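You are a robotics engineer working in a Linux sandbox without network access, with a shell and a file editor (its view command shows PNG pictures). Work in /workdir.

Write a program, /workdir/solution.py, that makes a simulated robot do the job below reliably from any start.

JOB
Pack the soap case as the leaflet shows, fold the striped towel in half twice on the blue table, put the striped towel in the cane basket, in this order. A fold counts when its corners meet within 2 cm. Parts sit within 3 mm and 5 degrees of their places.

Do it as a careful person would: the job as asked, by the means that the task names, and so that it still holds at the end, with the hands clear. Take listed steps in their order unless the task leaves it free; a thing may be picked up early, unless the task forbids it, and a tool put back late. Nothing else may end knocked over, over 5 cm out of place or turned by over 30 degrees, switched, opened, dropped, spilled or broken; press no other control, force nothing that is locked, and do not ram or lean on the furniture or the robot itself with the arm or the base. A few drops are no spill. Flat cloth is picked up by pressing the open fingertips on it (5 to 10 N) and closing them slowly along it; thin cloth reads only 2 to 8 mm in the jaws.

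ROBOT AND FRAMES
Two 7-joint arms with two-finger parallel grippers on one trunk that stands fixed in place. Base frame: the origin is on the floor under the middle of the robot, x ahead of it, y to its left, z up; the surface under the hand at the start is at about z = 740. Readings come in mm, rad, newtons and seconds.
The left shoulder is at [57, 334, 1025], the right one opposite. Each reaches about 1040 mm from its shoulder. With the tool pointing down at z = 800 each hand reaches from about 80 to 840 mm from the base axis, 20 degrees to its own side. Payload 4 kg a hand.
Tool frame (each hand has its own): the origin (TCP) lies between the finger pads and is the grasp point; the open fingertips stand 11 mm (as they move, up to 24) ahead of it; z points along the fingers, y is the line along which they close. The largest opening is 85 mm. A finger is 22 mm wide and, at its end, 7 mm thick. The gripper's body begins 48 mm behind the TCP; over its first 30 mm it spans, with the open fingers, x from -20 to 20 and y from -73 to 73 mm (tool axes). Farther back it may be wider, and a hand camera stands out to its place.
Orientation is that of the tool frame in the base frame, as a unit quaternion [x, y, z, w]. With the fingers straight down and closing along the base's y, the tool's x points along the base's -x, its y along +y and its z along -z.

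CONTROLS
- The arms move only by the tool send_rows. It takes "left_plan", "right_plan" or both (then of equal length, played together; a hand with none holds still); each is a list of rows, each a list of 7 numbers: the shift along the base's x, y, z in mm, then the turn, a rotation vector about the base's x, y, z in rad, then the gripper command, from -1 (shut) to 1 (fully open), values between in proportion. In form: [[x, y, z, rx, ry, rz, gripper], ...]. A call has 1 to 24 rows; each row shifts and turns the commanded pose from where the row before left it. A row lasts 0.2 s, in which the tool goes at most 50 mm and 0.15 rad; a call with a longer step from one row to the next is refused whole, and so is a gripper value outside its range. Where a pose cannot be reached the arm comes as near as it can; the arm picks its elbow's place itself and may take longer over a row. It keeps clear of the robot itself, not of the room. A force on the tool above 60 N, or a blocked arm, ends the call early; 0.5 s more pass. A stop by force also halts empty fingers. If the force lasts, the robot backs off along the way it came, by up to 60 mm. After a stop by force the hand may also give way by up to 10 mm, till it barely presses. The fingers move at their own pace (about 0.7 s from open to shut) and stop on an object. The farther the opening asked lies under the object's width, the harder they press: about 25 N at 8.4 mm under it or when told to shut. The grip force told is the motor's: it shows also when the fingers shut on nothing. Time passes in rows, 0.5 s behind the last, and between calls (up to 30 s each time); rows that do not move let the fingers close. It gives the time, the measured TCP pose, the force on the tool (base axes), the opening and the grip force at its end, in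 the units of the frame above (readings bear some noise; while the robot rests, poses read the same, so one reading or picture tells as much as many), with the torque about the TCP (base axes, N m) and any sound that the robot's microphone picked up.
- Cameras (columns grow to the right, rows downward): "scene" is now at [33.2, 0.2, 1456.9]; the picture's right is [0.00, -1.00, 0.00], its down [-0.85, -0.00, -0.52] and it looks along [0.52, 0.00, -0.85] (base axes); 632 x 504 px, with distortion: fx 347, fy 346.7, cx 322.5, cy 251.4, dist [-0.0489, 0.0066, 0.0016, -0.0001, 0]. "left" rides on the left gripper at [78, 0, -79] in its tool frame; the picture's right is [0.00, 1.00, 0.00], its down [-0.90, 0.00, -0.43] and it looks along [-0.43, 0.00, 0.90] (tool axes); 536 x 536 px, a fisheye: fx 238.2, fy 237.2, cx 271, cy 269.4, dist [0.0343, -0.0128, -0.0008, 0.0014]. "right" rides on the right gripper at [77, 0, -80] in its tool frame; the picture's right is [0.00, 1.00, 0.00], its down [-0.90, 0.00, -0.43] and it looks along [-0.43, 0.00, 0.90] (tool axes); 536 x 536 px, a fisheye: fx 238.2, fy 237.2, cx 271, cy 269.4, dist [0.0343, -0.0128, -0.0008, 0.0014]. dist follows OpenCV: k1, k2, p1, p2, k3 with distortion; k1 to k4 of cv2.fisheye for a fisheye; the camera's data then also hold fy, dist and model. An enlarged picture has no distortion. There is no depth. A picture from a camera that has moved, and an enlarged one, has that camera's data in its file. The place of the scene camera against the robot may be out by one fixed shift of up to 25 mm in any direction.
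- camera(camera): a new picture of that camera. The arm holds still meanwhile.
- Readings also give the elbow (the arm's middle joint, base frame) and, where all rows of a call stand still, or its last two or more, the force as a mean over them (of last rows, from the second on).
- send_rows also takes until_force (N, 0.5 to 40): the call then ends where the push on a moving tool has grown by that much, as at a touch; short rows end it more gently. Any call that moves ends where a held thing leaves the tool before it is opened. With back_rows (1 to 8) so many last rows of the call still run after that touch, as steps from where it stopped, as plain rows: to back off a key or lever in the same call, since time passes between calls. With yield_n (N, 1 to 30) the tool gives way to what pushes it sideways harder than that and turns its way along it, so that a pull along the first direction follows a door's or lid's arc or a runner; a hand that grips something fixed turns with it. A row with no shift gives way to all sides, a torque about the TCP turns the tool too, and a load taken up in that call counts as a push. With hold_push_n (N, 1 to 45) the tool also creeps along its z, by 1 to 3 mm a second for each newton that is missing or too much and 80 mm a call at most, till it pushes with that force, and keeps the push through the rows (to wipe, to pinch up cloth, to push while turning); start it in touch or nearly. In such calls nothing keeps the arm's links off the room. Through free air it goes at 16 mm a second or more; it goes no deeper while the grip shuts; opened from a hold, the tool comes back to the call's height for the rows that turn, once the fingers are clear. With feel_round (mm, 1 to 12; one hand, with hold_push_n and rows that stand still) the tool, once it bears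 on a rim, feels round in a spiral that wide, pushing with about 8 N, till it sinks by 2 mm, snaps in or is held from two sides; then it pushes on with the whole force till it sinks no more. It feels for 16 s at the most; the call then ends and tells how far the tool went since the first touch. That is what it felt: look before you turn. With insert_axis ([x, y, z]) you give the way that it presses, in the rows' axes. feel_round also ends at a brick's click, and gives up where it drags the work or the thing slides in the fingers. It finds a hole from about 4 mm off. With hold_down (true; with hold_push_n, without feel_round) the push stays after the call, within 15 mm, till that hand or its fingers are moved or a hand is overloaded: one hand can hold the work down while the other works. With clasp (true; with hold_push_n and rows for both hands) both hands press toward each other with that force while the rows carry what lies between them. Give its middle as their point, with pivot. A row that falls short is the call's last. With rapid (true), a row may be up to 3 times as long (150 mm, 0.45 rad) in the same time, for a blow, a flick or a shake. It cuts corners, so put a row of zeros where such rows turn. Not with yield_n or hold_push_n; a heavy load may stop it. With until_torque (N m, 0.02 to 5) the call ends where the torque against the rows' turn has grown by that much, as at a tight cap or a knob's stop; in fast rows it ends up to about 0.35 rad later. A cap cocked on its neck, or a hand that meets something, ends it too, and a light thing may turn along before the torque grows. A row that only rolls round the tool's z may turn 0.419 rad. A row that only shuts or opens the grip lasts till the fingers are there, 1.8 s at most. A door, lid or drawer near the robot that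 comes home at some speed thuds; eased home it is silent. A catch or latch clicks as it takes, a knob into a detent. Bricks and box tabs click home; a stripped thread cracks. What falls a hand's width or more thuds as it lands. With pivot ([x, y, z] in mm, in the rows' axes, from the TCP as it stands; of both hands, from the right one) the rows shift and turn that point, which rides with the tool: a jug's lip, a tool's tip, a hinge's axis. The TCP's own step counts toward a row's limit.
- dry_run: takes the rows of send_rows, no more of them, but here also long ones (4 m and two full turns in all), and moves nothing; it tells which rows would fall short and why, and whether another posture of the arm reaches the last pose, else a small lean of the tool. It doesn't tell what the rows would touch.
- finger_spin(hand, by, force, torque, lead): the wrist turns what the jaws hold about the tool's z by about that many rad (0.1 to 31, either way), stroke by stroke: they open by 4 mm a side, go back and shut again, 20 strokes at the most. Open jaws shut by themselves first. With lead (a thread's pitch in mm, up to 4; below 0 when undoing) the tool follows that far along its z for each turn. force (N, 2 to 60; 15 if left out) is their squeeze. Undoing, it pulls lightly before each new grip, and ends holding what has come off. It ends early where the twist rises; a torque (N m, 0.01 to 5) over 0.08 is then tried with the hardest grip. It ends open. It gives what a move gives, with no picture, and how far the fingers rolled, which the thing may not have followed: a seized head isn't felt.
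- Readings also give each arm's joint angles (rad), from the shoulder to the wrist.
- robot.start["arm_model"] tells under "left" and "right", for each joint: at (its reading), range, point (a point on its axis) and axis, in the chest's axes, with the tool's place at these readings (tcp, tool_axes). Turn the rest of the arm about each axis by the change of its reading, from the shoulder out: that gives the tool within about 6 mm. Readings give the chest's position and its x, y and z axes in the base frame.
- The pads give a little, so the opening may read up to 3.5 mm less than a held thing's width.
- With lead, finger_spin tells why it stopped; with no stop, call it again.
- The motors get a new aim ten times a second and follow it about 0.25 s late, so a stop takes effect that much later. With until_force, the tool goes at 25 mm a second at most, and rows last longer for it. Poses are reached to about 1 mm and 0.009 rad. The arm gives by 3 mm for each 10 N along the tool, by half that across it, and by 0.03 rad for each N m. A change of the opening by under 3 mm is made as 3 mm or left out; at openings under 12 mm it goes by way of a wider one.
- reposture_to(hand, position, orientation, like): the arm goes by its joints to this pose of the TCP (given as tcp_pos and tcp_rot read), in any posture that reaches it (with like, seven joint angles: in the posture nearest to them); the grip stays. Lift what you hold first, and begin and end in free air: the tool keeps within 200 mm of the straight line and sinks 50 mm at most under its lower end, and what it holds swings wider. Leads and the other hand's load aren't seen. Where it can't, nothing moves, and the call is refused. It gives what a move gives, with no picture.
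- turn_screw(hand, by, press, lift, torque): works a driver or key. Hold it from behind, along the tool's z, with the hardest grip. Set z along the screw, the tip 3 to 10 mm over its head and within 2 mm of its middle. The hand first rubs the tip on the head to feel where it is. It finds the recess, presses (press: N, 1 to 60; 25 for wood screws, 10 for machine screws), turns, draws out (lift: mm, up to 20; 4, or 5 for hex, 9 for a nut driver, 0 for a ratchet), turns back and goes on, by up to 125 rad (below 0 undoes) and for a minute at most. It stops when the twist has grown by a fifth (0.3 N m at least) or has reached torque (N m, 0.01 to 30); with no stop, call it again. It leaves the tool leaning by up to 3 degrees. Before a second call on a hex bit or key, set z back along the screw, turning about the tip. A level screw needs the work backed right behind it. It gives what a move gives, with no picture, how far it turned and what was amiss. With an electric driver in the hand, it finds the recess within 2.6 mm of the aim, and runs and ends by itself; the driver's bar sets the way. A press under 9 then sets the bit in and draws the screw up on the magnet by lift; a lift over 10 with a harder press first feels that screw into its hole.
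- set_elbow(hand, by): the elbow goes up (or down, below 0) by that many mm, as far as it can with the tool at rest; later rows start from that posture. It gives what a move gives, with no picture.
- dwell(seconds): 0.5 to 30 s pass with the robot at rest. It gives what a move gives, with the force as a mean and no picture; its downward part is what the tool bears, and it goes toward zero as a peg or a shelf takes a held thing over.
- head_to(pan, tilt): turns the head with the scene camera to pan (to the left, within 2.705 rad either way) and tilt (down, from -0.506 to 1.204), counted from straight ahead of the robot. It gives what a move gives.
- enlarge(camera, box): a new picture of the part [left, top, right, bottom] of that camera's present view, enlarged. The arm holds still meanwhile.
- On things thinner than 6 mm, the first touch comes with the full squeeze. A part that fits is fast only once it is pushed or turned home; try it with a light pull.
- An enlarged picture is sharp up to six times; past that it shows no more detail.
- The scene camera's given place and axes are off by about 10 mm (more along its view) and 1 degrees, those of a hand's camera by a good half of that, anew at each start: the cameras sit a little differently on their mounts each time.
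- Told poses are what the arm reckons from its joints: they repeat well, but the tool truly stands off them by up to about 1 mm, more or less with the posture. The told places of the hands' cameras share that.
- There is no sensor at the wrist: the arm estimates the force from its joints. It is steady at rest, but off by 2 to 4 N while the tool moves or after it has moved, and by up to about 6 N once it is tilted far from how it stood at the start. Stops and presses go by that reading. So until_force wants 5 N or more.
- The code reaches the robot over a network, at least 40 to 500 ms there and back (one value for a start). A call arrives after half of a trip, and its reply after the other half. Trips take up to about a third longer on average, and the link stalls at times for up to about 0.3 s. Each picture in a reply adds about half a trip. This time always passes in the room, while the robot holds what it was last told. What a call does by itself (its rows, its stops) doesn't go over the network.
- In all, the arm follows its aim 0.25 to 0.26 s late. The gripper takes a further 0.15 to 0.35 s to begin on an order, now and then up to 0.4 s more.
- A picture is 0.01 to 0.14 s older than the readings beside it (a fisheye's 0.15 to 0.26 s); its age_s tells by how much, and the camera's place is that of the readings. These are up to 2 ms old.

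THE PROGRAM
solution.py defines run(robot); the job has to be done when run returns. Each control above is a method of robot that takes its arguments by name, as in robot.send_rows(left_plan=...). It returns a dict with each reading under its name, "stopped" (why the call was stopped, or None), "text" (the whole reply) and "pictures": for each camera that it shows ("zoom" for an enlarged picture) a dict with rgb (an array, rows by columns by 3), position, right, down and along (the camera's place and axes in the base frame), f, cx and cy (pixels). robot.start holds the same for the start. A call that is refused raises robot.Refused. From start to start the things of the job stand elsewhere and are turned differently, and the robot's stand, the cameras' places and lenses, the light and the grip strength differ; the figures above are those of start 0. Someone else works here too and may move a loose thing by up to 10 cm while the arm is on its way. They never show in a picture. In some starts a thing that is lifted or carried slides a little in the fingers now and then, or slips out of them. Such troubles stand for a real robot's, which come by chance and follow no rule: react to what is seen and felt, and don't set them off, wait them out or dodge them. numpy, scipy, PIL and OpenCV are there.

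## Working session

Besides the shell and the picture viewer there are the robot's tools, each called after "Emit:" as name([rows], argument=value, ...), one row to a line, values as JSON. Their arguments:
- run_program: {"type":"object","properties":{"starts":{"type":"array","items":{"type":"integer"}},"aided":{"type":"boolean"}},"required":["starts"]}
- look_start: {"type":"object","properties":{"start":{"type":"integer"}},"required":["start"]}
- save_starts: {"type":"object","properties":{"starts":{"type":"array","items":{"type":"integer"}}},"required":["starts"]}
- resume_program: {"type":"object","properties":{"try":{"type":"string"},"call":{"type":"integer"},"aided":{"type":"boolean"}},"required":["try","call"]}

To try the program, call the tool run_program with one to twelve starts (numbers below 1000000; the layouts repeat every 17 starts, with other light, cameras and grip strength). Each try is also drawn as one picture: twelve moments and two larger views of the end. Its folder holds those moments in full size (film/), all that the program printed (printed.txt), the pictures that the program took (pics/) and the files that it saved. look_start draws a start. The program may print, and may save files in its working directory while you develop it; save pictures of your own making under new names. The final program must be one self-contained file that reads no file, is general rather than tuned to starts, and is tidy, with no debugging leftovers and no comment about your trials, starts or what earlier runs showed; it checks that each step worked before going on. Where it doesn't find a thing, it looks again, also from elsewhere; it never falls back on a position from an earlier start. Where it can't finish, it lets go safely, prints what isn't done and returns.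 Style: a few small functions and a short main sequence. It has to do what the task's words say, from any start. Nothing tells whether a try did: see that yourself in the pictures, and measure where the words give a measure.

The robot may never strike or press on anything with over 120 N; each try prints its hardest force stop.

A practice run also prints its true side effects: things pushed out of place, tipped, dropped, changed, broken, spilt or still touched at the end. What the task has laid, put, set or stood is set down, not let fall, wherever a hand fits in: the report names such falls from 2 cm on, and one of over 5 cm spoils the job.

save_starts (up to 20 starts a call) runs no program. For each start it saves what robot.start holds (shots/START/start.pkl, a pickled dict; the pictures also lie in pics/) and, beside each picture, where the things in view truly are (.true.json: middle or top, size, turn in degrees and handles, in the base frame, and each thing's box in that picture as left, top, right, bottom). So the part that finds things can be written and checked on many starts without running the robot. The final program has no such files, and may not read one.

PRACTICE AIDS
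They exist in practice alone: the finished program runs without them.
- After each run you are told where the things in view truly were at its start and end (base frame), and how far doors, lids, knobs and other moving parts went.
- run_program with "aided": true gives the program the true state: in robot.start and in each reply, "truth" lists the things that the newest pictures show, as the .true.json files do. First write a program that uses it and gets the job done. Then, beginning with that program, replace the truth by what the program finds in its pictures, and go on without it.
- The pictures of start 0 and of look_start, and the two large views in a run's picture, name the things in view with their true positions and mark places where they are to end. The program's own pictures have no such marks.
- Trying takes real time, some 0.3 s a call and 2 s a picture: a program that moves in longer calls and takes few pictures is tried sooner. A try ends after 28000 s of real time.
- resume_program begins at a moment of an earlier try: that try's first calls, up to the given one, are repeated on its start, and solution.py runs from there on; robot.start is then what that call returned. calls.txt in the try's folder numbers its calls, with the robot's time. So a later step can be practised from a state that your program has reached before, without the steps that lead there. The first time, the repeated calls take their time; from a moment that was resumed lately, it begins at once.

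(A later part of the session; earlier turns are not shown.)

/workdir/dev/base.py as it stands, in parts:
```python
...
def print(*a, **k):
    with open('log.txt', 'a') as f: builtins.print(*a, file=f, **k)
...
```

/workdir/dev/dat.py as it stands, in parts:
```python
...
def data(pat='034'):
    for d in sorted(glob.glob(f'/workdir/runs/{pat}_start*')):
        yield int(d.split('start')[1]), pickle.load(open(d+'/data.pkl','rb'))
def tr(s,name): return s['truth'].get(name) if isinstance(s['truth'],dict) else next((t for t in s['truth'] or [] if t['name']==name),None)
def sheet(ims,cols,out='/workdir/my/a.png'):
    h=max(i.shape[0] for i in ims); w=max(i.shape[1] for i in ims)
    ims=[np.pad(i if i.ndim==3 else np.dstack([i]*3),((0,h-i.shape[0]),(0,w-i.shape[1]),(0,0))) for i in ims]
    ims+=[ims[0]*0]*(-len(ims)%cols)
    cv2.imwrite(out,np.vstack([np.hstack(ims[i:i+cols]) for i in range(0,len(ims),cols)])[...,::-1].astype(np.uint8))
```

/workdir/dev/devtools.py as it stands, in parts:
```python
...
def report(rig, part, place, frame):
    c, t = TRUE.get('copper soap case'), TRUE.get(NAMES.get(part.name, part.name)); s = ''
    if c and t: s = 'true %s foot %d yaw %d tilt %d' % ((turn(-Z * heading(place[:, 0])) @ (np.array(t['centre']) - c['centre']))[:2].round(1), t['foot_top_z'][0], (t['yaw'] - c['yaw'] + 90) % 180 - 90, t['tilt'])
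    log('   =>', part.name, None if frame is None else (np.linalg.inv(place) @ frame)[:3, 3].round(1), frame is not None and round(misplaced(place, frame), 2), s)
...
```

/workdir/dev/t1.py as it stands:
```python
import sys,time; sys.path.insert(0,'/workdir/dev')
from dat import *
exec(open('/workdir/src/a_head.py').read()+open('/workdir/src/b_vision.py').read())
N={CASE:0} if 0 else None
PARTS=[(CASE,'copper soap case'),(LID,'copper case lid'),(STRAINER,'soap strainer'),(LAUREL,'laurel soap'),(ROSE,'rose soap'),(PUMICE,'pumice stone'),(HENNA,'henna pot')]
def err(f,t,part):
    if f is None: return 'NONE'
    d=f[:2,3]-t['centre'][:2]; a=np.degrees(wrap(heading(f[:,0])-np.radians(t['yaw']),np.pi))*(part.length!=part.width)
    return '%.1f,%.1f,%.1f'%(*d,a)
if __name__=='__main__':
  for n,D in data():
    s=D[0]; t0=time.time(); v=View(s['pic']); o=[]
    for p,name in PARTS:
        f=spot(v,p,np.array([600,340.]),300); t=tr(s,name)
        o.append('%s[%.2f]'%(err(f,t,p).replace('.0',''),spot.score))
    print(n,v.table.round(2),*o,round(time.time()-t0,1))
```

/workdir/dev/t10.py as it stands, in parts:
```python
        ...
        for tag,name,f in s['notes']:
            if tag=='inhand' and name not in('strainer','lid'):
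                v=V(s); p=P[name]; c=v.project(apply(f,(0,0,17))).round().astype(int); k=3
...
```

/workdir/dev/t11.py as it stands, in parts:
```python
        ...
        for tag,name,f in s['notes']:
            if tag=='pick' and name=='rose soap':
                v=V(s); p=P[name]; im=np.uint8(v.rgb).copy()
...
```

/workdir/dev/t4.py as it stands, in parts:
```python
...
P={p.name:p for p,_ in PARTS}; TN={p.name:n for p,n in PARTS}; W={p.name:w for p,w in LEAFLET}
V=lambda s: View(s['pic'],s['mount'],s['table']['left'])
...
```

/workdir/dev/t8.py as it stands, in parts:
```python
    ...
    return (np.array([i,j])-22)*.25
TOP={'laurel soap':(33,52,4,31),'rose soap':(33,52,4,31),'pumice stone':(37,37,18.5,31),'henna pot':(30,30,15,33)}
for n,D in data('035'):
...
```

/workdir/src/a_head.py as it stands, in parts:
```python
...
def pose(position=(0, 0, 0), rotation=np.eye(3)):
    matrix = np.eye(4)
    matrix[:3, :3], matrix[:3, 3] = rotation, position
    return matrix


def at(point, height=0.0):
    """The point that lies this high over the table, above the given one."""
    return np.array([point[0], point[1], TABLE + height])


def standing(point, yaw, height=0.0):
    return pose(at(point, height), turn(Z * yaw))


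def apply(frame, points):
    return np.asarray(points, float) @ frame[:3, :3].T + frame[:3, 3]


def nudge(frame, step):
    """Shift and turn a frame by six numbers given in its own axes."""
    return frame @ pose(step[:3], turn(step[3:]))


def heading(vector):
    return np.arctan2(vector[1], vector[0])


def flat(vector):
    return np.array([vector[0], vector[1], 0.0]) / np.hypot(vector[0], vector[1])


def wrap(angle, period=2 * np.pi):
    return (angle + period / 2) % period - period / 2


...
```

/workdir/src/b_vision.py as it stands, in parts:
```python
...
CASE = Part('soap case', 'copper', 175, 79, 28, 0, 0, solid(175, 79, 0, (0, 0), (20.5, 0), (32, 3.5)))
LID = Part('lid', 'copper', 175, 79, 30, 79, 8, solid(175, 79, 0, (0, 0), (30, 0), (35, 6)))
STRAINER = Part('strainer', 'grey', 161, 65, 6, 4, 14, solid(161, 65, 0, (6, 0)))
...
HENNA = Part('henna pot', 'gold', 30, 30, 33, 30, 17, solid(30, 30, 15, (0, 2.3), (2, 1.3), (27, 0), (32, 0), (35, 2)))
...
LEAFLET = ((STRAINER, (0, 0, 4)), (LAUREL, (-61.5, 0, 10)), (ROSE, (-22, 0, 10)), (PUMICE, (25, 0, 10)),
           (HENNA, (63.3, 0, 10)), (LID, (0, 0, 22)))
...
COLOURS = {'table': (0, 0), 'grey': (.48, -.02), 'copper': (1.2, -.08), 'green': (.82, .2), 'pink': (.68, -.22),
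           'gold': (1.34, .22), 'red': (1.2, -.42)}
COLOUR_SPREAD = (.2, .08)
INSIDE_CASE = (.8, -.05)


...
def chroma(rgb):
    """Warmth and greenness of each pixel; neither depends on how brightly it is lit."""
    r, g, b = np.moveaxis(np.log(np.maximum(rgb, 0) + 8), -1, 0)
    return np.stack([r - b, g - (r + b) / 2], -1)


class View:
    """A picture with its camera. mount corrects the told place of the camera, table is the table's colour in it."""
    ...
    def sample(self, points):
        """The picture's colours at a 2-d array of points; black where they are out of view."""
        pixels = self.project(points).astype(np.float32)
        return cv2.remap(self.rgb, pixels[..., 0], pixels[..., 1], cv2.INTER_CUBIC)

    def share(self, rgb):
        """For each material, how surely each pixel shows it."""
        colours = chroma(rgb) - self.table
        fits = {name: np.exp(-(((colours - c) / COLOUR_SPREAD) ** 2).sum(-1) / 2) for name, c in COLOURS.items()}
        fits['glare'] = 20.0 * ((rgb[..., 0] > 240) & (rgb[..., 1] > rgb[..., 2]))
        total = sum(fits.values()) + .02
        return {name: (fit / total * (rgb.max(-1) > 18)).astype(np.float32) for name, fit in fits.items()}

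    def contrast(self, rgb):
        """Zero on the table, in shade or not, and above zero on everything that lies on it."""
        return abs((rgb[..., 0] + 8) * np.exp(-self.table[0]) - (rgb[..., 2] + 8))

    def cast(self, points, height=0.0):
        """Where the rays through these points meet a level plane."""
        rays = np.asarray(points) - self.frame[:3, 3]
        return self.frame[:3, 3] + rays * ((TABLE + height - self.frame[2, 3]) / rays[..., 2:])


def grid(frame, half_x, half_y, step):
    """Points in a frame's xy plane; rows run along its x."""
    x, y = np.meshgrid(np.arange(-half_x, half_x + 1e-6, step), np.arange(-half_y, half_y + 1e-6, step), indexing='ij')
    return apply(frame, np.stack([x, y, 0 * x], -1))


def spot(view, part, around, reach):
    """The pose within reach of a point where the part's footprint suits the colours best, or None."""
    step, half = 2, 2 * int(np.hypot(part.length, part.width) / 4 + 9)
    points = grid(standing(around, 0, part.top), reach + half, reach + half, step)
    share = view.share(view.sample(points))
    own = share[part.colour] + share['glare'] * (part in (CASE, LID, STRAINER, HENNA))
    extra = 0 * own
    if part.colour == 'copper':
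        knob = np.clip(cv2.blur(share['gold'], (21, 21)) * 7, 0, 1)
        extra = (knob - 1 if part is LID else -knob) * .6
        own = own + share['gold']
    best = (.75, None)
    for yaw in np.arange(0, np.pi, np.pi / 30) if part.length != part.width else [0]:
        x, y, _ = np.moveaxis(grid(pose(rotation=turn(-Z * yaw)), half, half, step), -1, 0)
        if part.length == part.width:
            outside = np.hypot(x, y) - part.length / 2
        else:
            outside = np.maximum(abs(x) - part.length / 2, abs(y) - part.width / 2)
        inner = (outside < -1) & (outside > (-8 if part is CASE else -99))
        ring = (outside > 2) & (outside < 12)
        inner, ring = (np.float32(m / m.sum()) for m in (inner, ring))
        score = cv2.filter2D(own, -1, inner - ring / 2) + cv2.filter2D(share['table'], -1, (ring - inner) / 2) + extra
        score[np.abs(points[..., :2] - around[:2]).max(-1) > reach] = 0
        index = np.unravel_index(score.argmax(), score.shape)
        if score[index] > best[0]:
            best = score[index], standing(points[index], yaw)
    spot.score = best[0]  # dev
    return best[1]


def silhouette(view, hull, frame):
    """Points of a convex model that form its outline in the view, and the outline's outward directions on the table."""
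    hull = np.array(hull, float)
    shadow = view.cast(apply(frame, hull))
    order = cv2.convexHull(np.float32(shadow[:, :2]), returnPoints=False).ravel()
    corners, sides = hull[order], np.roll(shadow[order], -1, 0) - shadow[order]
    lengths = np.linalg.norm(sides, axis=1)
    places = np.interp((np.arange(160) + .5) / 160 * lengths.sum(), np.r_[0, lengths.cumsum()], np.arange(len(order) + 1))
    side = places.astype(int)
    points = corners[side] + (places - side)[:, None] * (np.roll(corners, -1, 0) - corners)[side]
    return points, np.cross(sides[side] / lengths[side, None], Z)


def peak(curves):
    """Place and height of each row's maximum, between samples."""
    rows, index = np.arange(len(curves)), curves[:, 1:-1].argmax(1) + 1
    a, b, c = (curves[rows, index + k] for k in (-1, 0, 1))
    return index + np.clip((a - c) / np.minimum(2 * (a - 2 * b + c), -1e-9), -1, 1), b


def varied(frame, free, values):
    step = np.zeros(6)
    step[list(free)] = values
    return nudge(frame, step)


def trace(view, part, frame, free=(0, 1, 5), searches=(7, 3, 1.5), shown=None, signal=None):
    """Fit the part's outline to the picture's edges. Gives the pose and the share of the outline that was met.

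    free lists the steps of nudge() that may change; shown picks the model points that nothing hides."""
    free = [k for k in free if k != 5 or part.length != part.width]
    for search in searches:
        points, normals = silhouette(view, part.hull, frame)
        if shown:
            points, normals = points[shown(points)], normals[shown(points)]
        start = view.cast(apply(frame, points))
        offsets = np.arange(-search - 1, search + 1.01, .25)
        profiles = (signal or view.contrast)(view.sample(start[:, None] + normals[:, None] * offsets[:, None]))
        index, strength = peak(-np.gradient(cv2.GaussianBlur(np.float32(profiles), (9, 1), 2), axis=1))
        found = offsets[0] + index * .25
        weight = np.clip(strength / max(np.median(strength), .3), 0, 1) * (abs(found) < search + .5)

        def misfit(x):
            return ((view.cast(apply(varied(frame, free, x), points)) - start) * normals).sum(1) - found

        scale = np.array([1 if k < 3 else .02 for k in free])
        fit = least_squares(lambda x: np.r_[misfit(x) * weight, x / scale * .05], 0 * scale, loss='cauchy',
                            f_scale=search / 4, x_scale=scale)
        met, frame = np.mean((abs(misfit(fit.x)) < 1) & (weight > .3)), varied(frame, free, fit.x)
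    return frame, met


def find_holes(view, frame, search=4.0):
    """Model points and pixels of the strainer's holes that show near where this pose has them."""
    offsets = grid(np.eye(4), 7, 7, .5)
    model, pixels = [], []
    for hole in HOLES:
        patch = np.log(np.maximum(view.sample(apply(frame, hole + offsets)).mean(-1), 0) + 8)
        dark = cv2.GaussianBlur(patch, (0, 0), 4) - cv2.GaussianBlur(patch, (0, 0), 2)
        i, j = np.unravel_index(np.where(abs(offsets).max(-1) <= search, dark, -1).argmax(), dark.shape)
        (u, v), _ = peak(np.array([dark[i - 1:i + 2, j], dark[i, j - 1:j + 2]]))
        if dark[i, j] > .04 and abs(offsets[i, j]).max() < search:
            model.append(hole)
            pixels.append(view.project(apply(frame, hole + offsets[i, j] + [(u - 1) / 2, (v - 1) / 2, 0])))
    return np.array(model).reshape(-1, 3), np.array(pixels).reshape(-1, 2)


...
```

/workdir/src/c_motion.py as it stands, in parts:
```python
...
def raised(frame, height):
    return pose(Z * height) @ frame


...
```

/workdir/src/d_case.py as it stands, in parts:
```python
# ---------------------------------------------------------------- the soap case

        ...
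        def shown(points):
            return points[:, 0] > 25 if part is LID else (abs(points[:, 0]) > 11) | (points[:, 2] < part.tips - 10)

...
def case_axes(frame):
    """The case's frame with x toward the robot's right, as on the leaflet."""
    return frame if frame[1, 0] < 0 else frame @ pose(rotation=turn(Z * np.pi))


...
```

View /workdir/my/a.png

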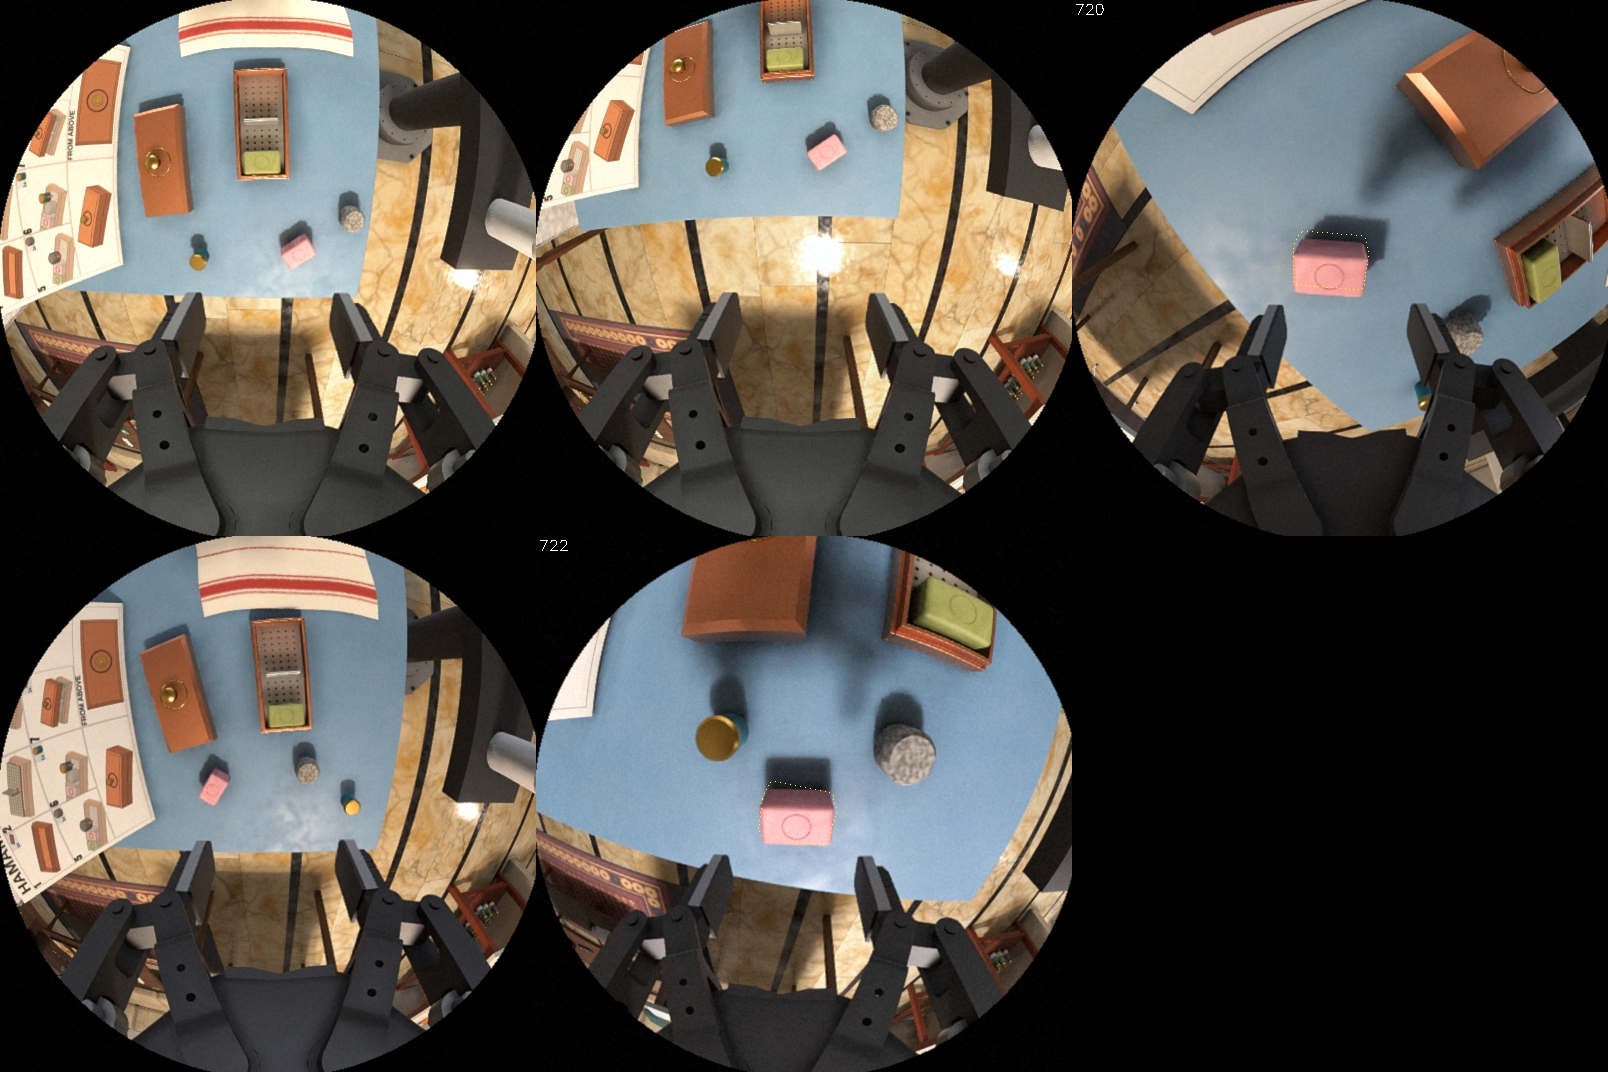

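```bash
cd /workdir/dev && cat > t12.py <<'E'
from t4 import *
import matplotlib; matplotlib.use('Agg'); import matplotlib.pyplot as plt
fig,ax=plt.subplots(1,2,figsize=(16,8))
col={'soap case':'r','lid':'orange','strainer':'k','laurel soap':'g','rose soap':'m','pumice stone':'b','henna pot':'y','teal':'c'}
for run in('034','036'):
  for n,D in data(run):
    tab=None
    for s in D:
        if s.get('cam','left')!='left' or s['tag']=='scene' or s['pic'].get('model')!='fisheye': continue
        v=View(s['pic'],s.get('mount',np.zeros(6)),tab); tab=v.table
        if run=='036' and not s['mount'].any(): continue
        for name,p in P.items():
            t=tr(s,TN[name])
            if not t or t['foot_top_z'][0]>741 or name=='soap case': continue
            c=np.array(t['centre'],float); ray=c-v.frame[:3,3]
            if np.hypot(*ray[:2])>-ray[2]*.9: continue
            off=(40,0) if name in('lid','strainer') else (0,0)
            f=standing(c,np.radians(t['yaw']),34 if name!='strainer' else 6)@pose((*off,0))
            rgb=np.median(v.sample(grid(f,5,5,1)).reshape(-1,3),0)
            if rgb.max()<30: continue
            ch=chroma(rgb)-tab; ax[0].plot(*ch,'.' if rgb.max()<235 else 'x',c=col[name],ms=4); ax[1].plot(rgb[0],rgb[1],'.',c=col[name],ms=4)
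            if name=='henna pot' and np.hypot(*ray[:2])>-ray[2]*.5:
                rgb=v.sample(grid(standing(c-flat(ray)*14,0,8),1,1,1)).mean((0,1)); ax[0].plot(*(chroma(rgb)-tab),'.',c='c')
for k,c in COLOURS.items(): ax[0].plot(*c,'k+',ms=25)
ax[0].grid(); plt.tight_layout(); plt.savefig('../my/b.png',dpi=80)
ims=[]
for n,D in data('036'):
    for s in D:
        if 'inspect' in s['tag'] and s['notes'] and len(ims)<100:
            v=V(s); case=s['notes'][0][2]
            k=np.argmin([np.linalg.norm((apply(case,w)-v.frame[:3,3])[:2]) for p,w in LEAFLET[:5]])
            if k>=3 or (k==2 and n==722): ims.append(v.sample(grid(case@pose(LEAFLET[k][1])@pose((0,0,33)),35,40,.35)).clip(0,255))
sheet(ims[:21],7)
E
python3 t12.py
```

```text
Traceback (most recent call last):
  File "/workdir/dev/t12.py", line 2, in <module>
    import matplotlib; matplotlib.use('Agg'); import matplotlib.pyplot as plt
    ^^^^^^^^^^^^^^^^^
ModuleNotFoundError: No module named 'matplotlib'
```

View /workdir/my/b.png

```text
The path /workdir/my/b.png does not exist. Please provide a valid path.
```

View /workdir/my/a.png

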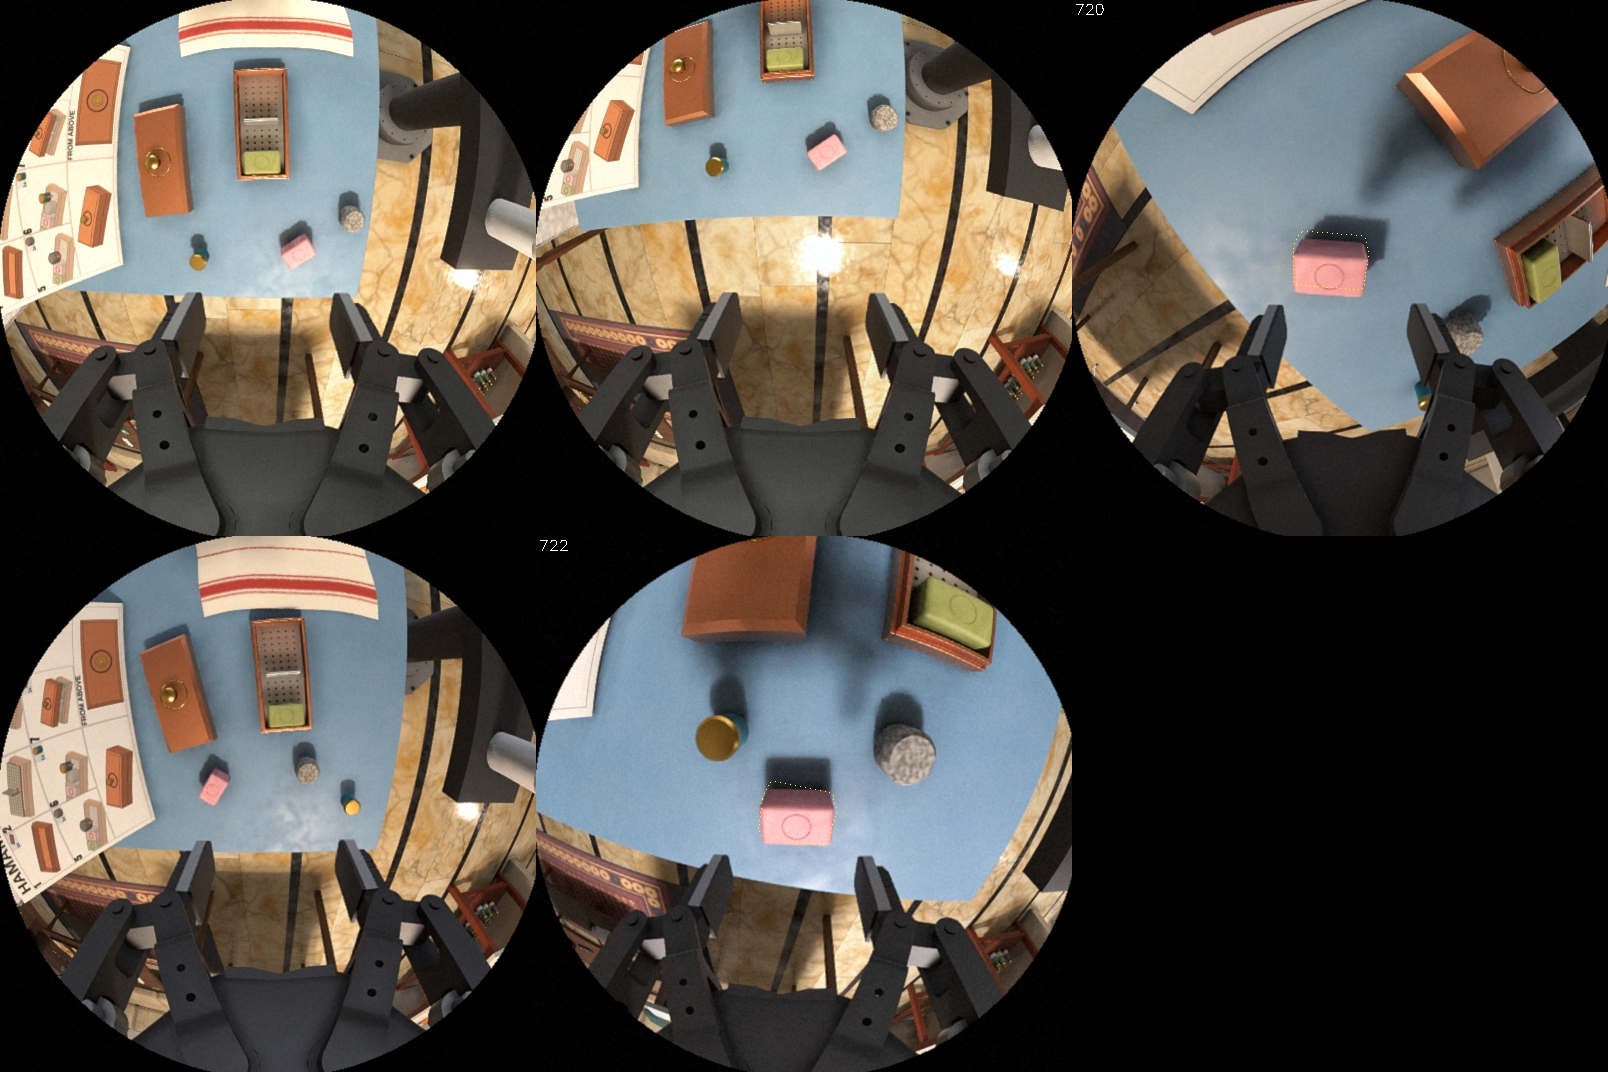

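```bash
cd /workdir/dev && python3 - <<'E'
s=open('t12.py').read()
s=s.replace("import matplotlib; matplotlib.use('Agg'); import matplotlib.pyplot as plt\nfig,ax=plt.subplots(1,2,figsize=(16,8))","""IM=np.full((500,900,3),255,np.uint8); px=lambda c:(int(250+c[0]*300),int(250-c[1]*500))
for x in np.arange(-.8,2.2,.2): cv2.line(IM,px((x,-1)),px((x,1)),(225,)*3); cv2.putText(IM,'%.1f'%x,px((x,-.48)),0,.35,0)
for y in np.arange(-.4,.5,.1): cv2.line(IM,px((-1,y)),px((3,y)),(225,)*3); cv2.putText(IM,'%.1f'%y,px((-.83,y)),0,.35,0)
def dot(c,k,hot=0): cv2.circle(IM,px(c),3 if hot else 1,k,1)""")
s=s.replace("col={'soap case':'r','lid':'orange','strainer':'k','laurel soap':'g','rose soap':'m','pumice stone':'b','henna pot':'y','teal':'c'}","col={'lid':(255,100,0),'strainer':(0,0,0),'laurel soap':(0,170,0),'rose soap':(255,0,255),'pumice stone':(0,0,255),'henna pot':(180,160,0)}")
s=s.replace("ax[0].plot(*ch,'.' if rgb.max()<235 else 'x',c=col[name],ms=4); ax[1].plot(rgb[0],rgb[1],'.',c=col[name],ms=4)","dot(ch,col[name],rgb.max()>235)")
s=s.replace("ax[0].plot(*(chroma(rgb)-tab),'.',c='c')","dot(chroma(rgb)-tab,(0,200,200))")
s=s.replace("for k,c in COLOURS.items(): ax[0].plot(*c,'k+',ms=25)","for k,c in COLOURS.items(): cv2.drawMarker(IM,px(c),(255,0,0))")
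s=s.replace("ax[0].grid(); plt.tight_layout(); plt.savefig('../my/b.png',dpi=80)","cv2.imwrite('../my/b.png',IM[...,::-1])")
open('t12.py','w').write(s)
E
python3 t12.py && python3 -c "
import cv2,numpy as np
a,b=cv2.imread('../my/a.png'),cv2.imread('../my/b.png'); w=max(a.shape[1],900)
cv2.imwrite('../my/a.png',np.vstack([np.pad(i,((0,0),(0,w-i.shape[1]),(0,0))) for i in (a,b)]))"
```

```text
(no output)
```

View /workdir/my/a.png

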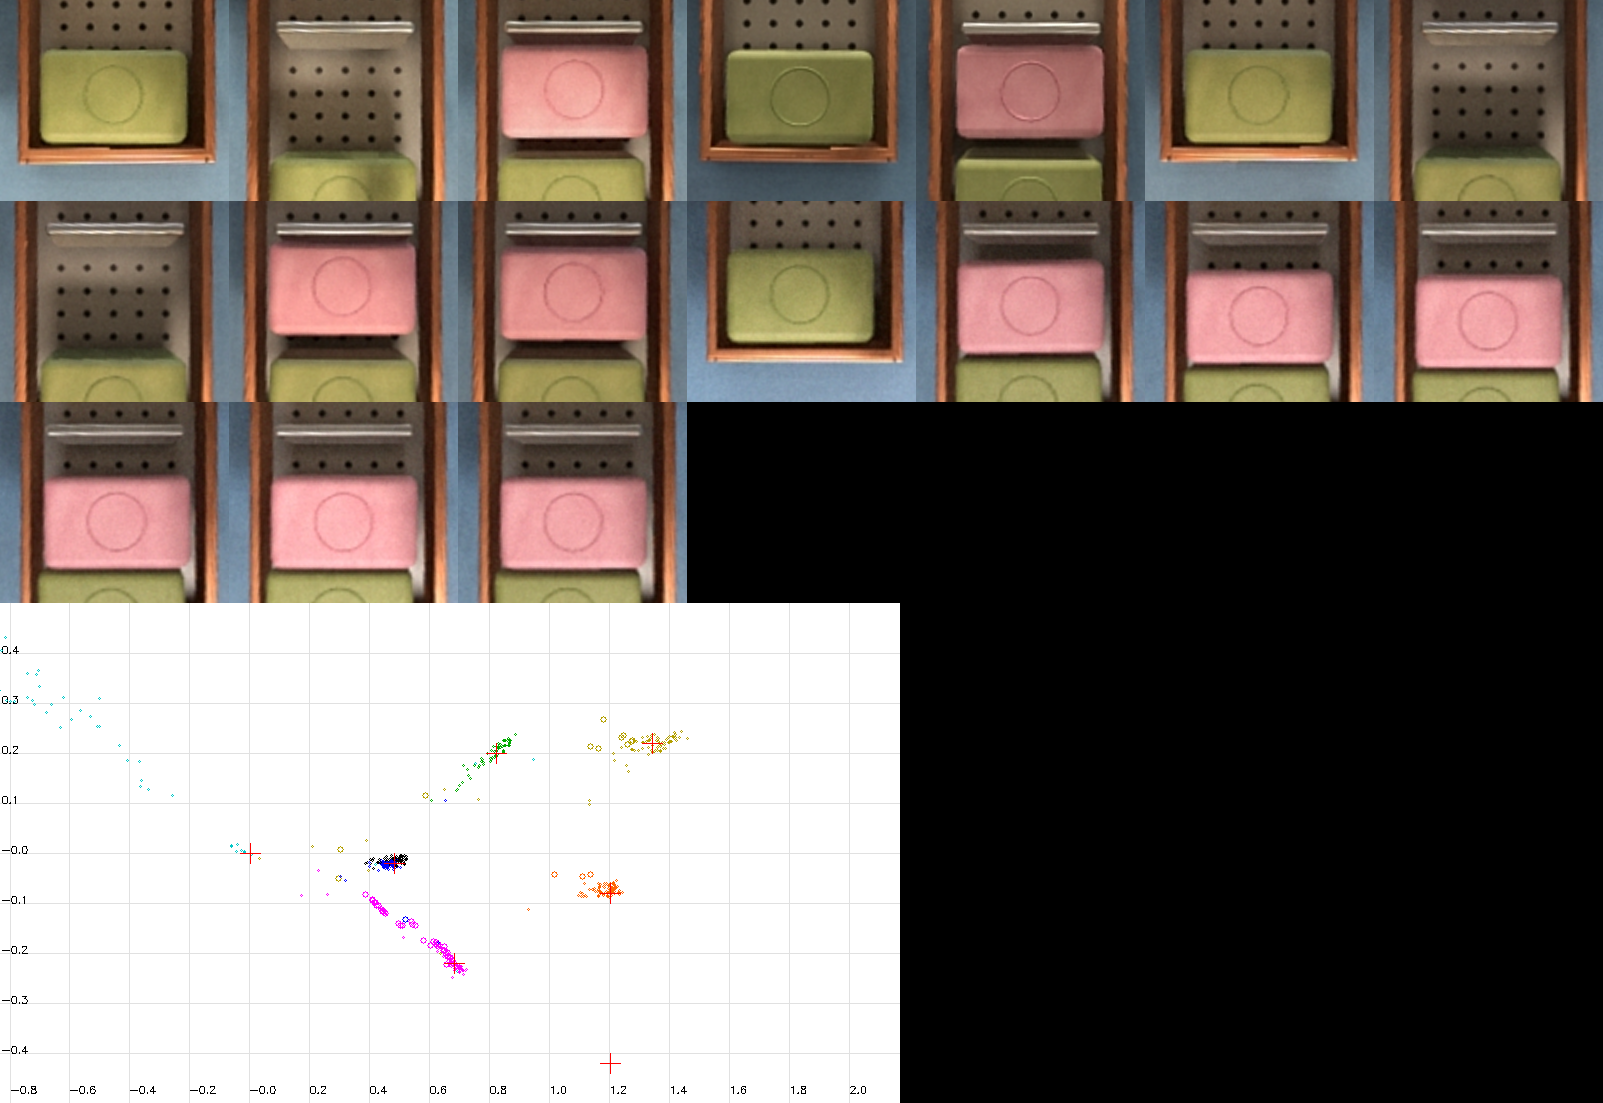

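```bash
cd /workdir && python3 - <<'E'
p='src/b_vision.py'; s=open(p).read()
s=s.replace("""'gold': (1.34, .22), 'red': (1.2, -.42)}
COLOUR_SPREAD = (.2, .08)
INSIDE_CASE = (.8, -.05)
""","""'gold': (1.34, .22), 'teal': (-.7, .3), 'red': (1.2, -.42), 'bleached': (.42, -.14)}
COLOUR_SPREAD = (.2, .08)
""")
s=s.replace("""        fits['glare'] = 20.0 * ((rgb[..., 0] > 240) & (rgb[..., 1] > rgb[..., 2]))
""","""        fits['pink'] += 3 * fits.pop('bleached') * (rgb[..., 0] > 245)
        fits['gold'] += fits.pop('teal')
        fits['glare'] = 20.0 * (rgb[..., 1] > 235) * (rgb[..., 0] > 245)
""")
old=s[s.index("def spot("):s.index("def silhouette(")]
s=s.replace(old,"")
new='''def spot(view, part, around, reach):
    """The pose within reach of a point where the part's outline suits the colours best, or None."""
    step, half = 2, 2 * int(np.hypot(part.length, part.width) / 4 + 16)
    points = grid(standing(around, 0, part.top), reach + half, reach + half, step)
    share = view.share(view.sample(points))
    own = share[part.colour] + share['glare'] * (part in (CASE, LID, STRAINER, HENNA))
    extra = 0 * own
    if part.colour == 'copper':
        knob = np.clip(cv2.blur(share['gold'], (21, 21)) * 7, 0, 1)
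        extra = (knob - 1 if part is LID else -knob) * .6
        own = own + share['gold']
    best = (.75, None)
    for yaw in np.arange(0, np.pi, np.pi / 30) if part.length != part.width else [0]:
        edge, normals = (a[::4] for a in silhouette(view, part.hull, standing(around, yaw)))
        edge = view.cast(apply(standing(around, yaw), edge), part.top)
        outside = (grid(standing(around, 0), half, half, step) @ normals.T - (edge * normals).sum(1)).max(-1)
        inner = (outside < -1) & (outside > (-8 if part is CASE else -99))
        ring = (outside > 2) & (outside < 12)
        inner, ring = (np.float32(m / m.sum()) for m in (inner, ring))
        score = cv2.filter2D(own, -1, inner - ring / 2) + cv2.filter2D(share['table'], -1, (ring - inner) / 2) + extra
        score[np.abs(points[..., :2] - around[:2]).max(-1) > reach] = 0
        index = np.unravel_index(score.argmax(), score.shape)
        if score[index] > best[0]:
            best = score[index], standing(points[index], yaw)
    spot.score = best[0]  # dev
    return best[1]


'''
s=s.replace("def peak(curves):",new+"def peak(curves):")
old=s[s.index("def trace("):s.index("def find_holes(")]
new='''def trace(view, part, frame, free=(0, 1, 5), searches=(8, 4, 2, 1.5), shown=None, on_table=True):
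    """Fit the part's outline to the picture's edges. Gives the pose and the share of the outline that was met.

    free lists the steps of nudge() that may change; shown picks the model points that nothing hides."""
    free = [k for k in free if k != 5 or part.length != part.width]
    scale = np.array([1 if k < 3 else .02 for k in free])
    for search in searches:
        points, normals = silhouette(view, part.hull, frame)
        if shown:
            points, normals = points[shown(points)], normals[shown(points)]
        start = view.cast(apply(frame, points))
        offsets = np.arange(-search - 1, search + 1.01, .25)
        colours = cv2.GaussianBlur(view.sample(start[:, None] + normals[:, None] * offsets[:, None]), (9, 1), 2)
        edges = -np.gradient(view.contrast(colours), axis=1) if on_table else np.linalg.norm(np.gradient(colours, axis=1), axis=2)
        index, strength = peak(edges)
        found, usual = offsets[0] + index * .25, max(np.median(strength), .3)
        weight = np.clip(strength / usual, 0, 1) * (abs(found) < search + .5)

        def moved(x):
            return ((view.cast(apply(varied(frame, free, x), points)) - start) * normals).sum(1)

        if search > 5:
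            shifts = np.zeros((len(offsets[::4]) ** 2, len(free) + 1))
            shifts[:, :2] = grid(np.eye(4), search + 1, search + 1, 1).reshape(-1, 3)[:, :2]
            slopes = np.array([moved(unit) for unit in np.eye(len(free))])
            columns = np.clip((shifts[:, :-1] @ slopes - offsets[0]) / .25 + .5, 0, len(offsets) - 1).astype(int)
            best = shifts[np.tanh(edges[np.arange(len(points)), columns] / usual).sum(1).argmax(), :-1]
        else:
            best = least_squares(lambda x: np.r_[(moved(x) - found) * weight, x / scale * .05], 0 * scale,
                                 loss='cauchy', f_scale=search / 4, x_scale=scale).x
        met, frame = np.mean((abs(moved(best) - found) < 1) & (weight > .3)), varied(frame, free, best)
    return frame, met


'''
s=s.replace(old,new); open(p,'w').write(s)
E
cd dev; cat t1.py | head -8; cat > t13.py <<'E'
from t4 import *
import time
# spot + trace on every calibrated picture in which the part stands within 45 deg
res={k:[] for k in P}
for n,D in data('036'):
    for i,s in enumerate(D):
        if s['cam']!='left' or not s['mount'].any(): continue
        v=V(s)
        if s['tag'].startswith('survey'):
            o=[]
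            for name,p in P.items():
                t=tr(s,TN[name])
                if not t or t['foot_top_z'][0]>741: continue
                f=spot(v,p,at(v.frame[:3,3]),300)
                o.append('%s %s'%(name[:4],'--' if f is None else '%.2f%s'%(spot.score,'' if np.linalg.norm(f[:2,3]-t['centre'][:2])<12 else '!%d'%np.linalg.norm(f[:2,3]-t['centre'][:2]))))
            print(n,i,*o)
        for tag,name,f0 in s['notes']:
            if tag=='pick':
                p=P[name]; t=tr(s,TN[name]); c=np.array(t['centre'],float)
                f=spot(v,p,at(c)+(8,-8,0),30); g,m=trace(v,p,f)
                res[name].append('%.1f %s>%s %d %.2f'%(spot.score,(f[:2,3]-c[:2]).round().astype(int),(g[:2,3]-c[:2]).round(1),0 if p.length==p.width else np.degrees(wrap(heading(g[:,0])-np.radians(t['yaw']),np.pi)).round(),m))
for k,r in res.items(): print(k,*r,sep=' | ')
E
time python3 t13.py
```

```text
import sys,time; sys.path.insert(0,'/workdir/dev')
from dat import *
exec(open('/workdir/src/a_head.py').read()+open('/workdir/src/b_vision.py').read())
N={CASE:0} if 0 else None
PARTS=[(CASE,'copper soap case'),(LID,'copper case lid'),(STRAINER,'soap strainer'),(LAUREL,'laurel soap'),(ROSE,'rose soap'),(PUMICE,'pumice stone'),(HENNA,'henna pot')]
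def err(f,t,part):
    if f is None: return 'NONE'
    d=f[:2,3]-t['centre'][:2]; a=np.degrees(wrap(heading(f[:,0])-np.radians(t['yaw']),np.pi))*(part.length!=part.width)
716 4 soap 1.15 lid 1.23 stra 1.28 laur 1.31 rose 1.12 pumi 1.13 henn 1.10
716 12 soap 1.11 lid 1.23 rose 1.11 pumi 1.13 henn 1.10
716 13 soap 0.84 lid 1.15 rose 1.31 pumi 1.23 henn 1.19
716 14 soap 0.95 lid 1.11 rose 0.94!16 pumi 0.99 henn 1.02!434
716 16 soap 1.09 lid 1.23 rose 1.11 pumi 1.13 henn 1.07
716 17 soap 0.86 lid 1.15 rose 1.08 pumi 1.23 henn 1.22
716 18 soap 0.94 lid 1.12 rose 0.91!18 pumi 0.98 henn --
716 25 soap 1.12 lid 1.23 rose 1.01 pumi 1.13 henn 1.10
716 26 soap 0.83 lid 1.16 rose 1.30 pumi 1.22 henn 1.21
716 27 soap 0.95 lid 1.11 rose 0.95!15 pumi 0.98 henn 1.02!433
716 30 soap 1.12 lid 1.23 rose 0.90 pumi 1.13 henn 1.10
719 4 soap 1.13 lid 1.34 stra 1.31 laur 1.26 rose 1.35 pumi 1.21 henn 1.19
720 4 soap 1.15 lid 1.30 stra 1.24 laur 1.14 rose 1.23 pumi 1.10 henn 0.90
720 12 soap 1.11 lid 1.30 rose 1.23 pumi 1.11 henn 0.87
720 14 soap 1.12 lid 1.30 rose 1.20 pumi 1.12 henn 0.84
720 15 soap 1.02 lid 1.22 rose 1.35 pumi 1.28 henn 1.21
720 16 soap 0.95 lid 1.20 rose -- pumi 0.95 henn --
720 17 soap 1.12 lid 1.36 rose 1.25 pumi 1.18 henn 1.08
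720 20 soap 1.09 lid 1.30 rose 1.17 pumi 1.10 henn 1.03!327
720 21 soap 1.01 lid 1.17 rose 1.35 pumi 1.29 henn 1.23
720 22 soap 0.96 lid 1.19 rose -- pumi 0.94 henn --
720 23 soap 1.12 lid 1.36 rose 1.24 pumi 1.17 henn 1.08
720 26 soap 1.09 lid 1.30 rose 1.20 pumi 1.11 henn 0.83
720 27 soap 1.03 lid 1.22 rose 1.33 pumi 1.28 henn 1.25
720 29 soap 1.12 lid 1.30 rose 1.19 pumi 1.11 henn 0.92
720 32 soap 1.11 lid 1.30 rose 1.19 pumi 1.11 henn 0.90
722 4 soap 1.02 lid 1.36 stra 1.31 laur 1.24 rose 1.26 pumi 1.19 henn 1.22
soap case
lid | 1.1 [0 0]>[-0.3  0.1] -1 0.85 | 1.2 [0 2]>[0.1 0. ] 0 0.85
strainer | 1.2 [0 0]>[-0.2  0.5] 0 0.99 | 1.3 [0 0]>[-0.7  0.6] 0 0.99 | 1.2 [0 0]>[-0.1  0.7] 0 0.99 | 1.3 [0 0]>[0.  0.8] 0 0.99
laurel soap | 1.4 [0 0]>[-0.5  0.5] 0 0.98 | 1.4 [0 0]>[-0.7  0. ] 0 1.00 | 1.3 [0 0]>[-0.5  0.6] 1 0.96 | 1.3 [0 0]>[-0.2  0.3] 0 0.82
rose soap | 1.0 [ 0 -2]>[-0.7  0.5] 0 0.99 | 1.0 [ 2 -2]>[0.1 0.7] 0 0.98 | 1.4 [0 0]>[-0.  -0.5] 0 1.00 | 1.4 [0 0]>[-0.9  0.6] 0 0.94 | 1.3 [2 0]>[0.9 0.5] -1 0.89
pumice stone | 1.1 [0 2]>[-0.8  1.4] 0 0.72 | 1.3 [0 0]>[-0.4  0. ] 0 0.86 | 1.1 [0 4]>[0.  1.4] 0 0.57
henna pot | 1.2 [0 0]>[-0.5 -0.1] 0 0.76 | 1.1 [0 0]>[0.2 0.2] 0 0.66 | 1.1 [0 0]>[0.2 0.1] 0 0.70
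real	1m37.290s
user	1m35.702s
sys	0m0.882s
```

```bash
cd /workdir/dev && cat > t14.py <<'E'
from t4 import *
ims=[]
for n,D in data('036'):
    for i in {716:(14,),720:(20,14)}.get(n,()):
        s=D[i]; v=V(s); f=spot(v,HENNA,at(v.frame[:3,3]),300); print(n,i,f[:2,3].round(),spot.score)
        G=v.sample(grid(raised(f,33),50,50,.5)); sh=v.share(G); ims+=[G.clip(0,255),np.dstack([sh['gold'],sh['glare'],sh['table']])*255]
for n,D in data('036'):
    for s in D:
        if 'inspect' in s['tag'] and s['notes'] and len(ims)<100:
            v=V(s); case=case_axes(s['notes'][0][2])
            k=np.argmin([np.linalg.norm((apply(case,w)-v.frame[:3,3])[:2]) for p,w in LEAFLET[:5]])
            if k>=3: ims.append(v.sample(grid(case@pose(LEAFLET[k][1])@pose((0,0,33)),35,35,.35)).clip(0,255))
sheet(ims[:18],6)
E
python3 t14.py
```

```text
716 14 [467.  74.] 1.0237687
720 20 [438. 129.] 1.0344136
720 14 [442. 458.] 0.84064484
```

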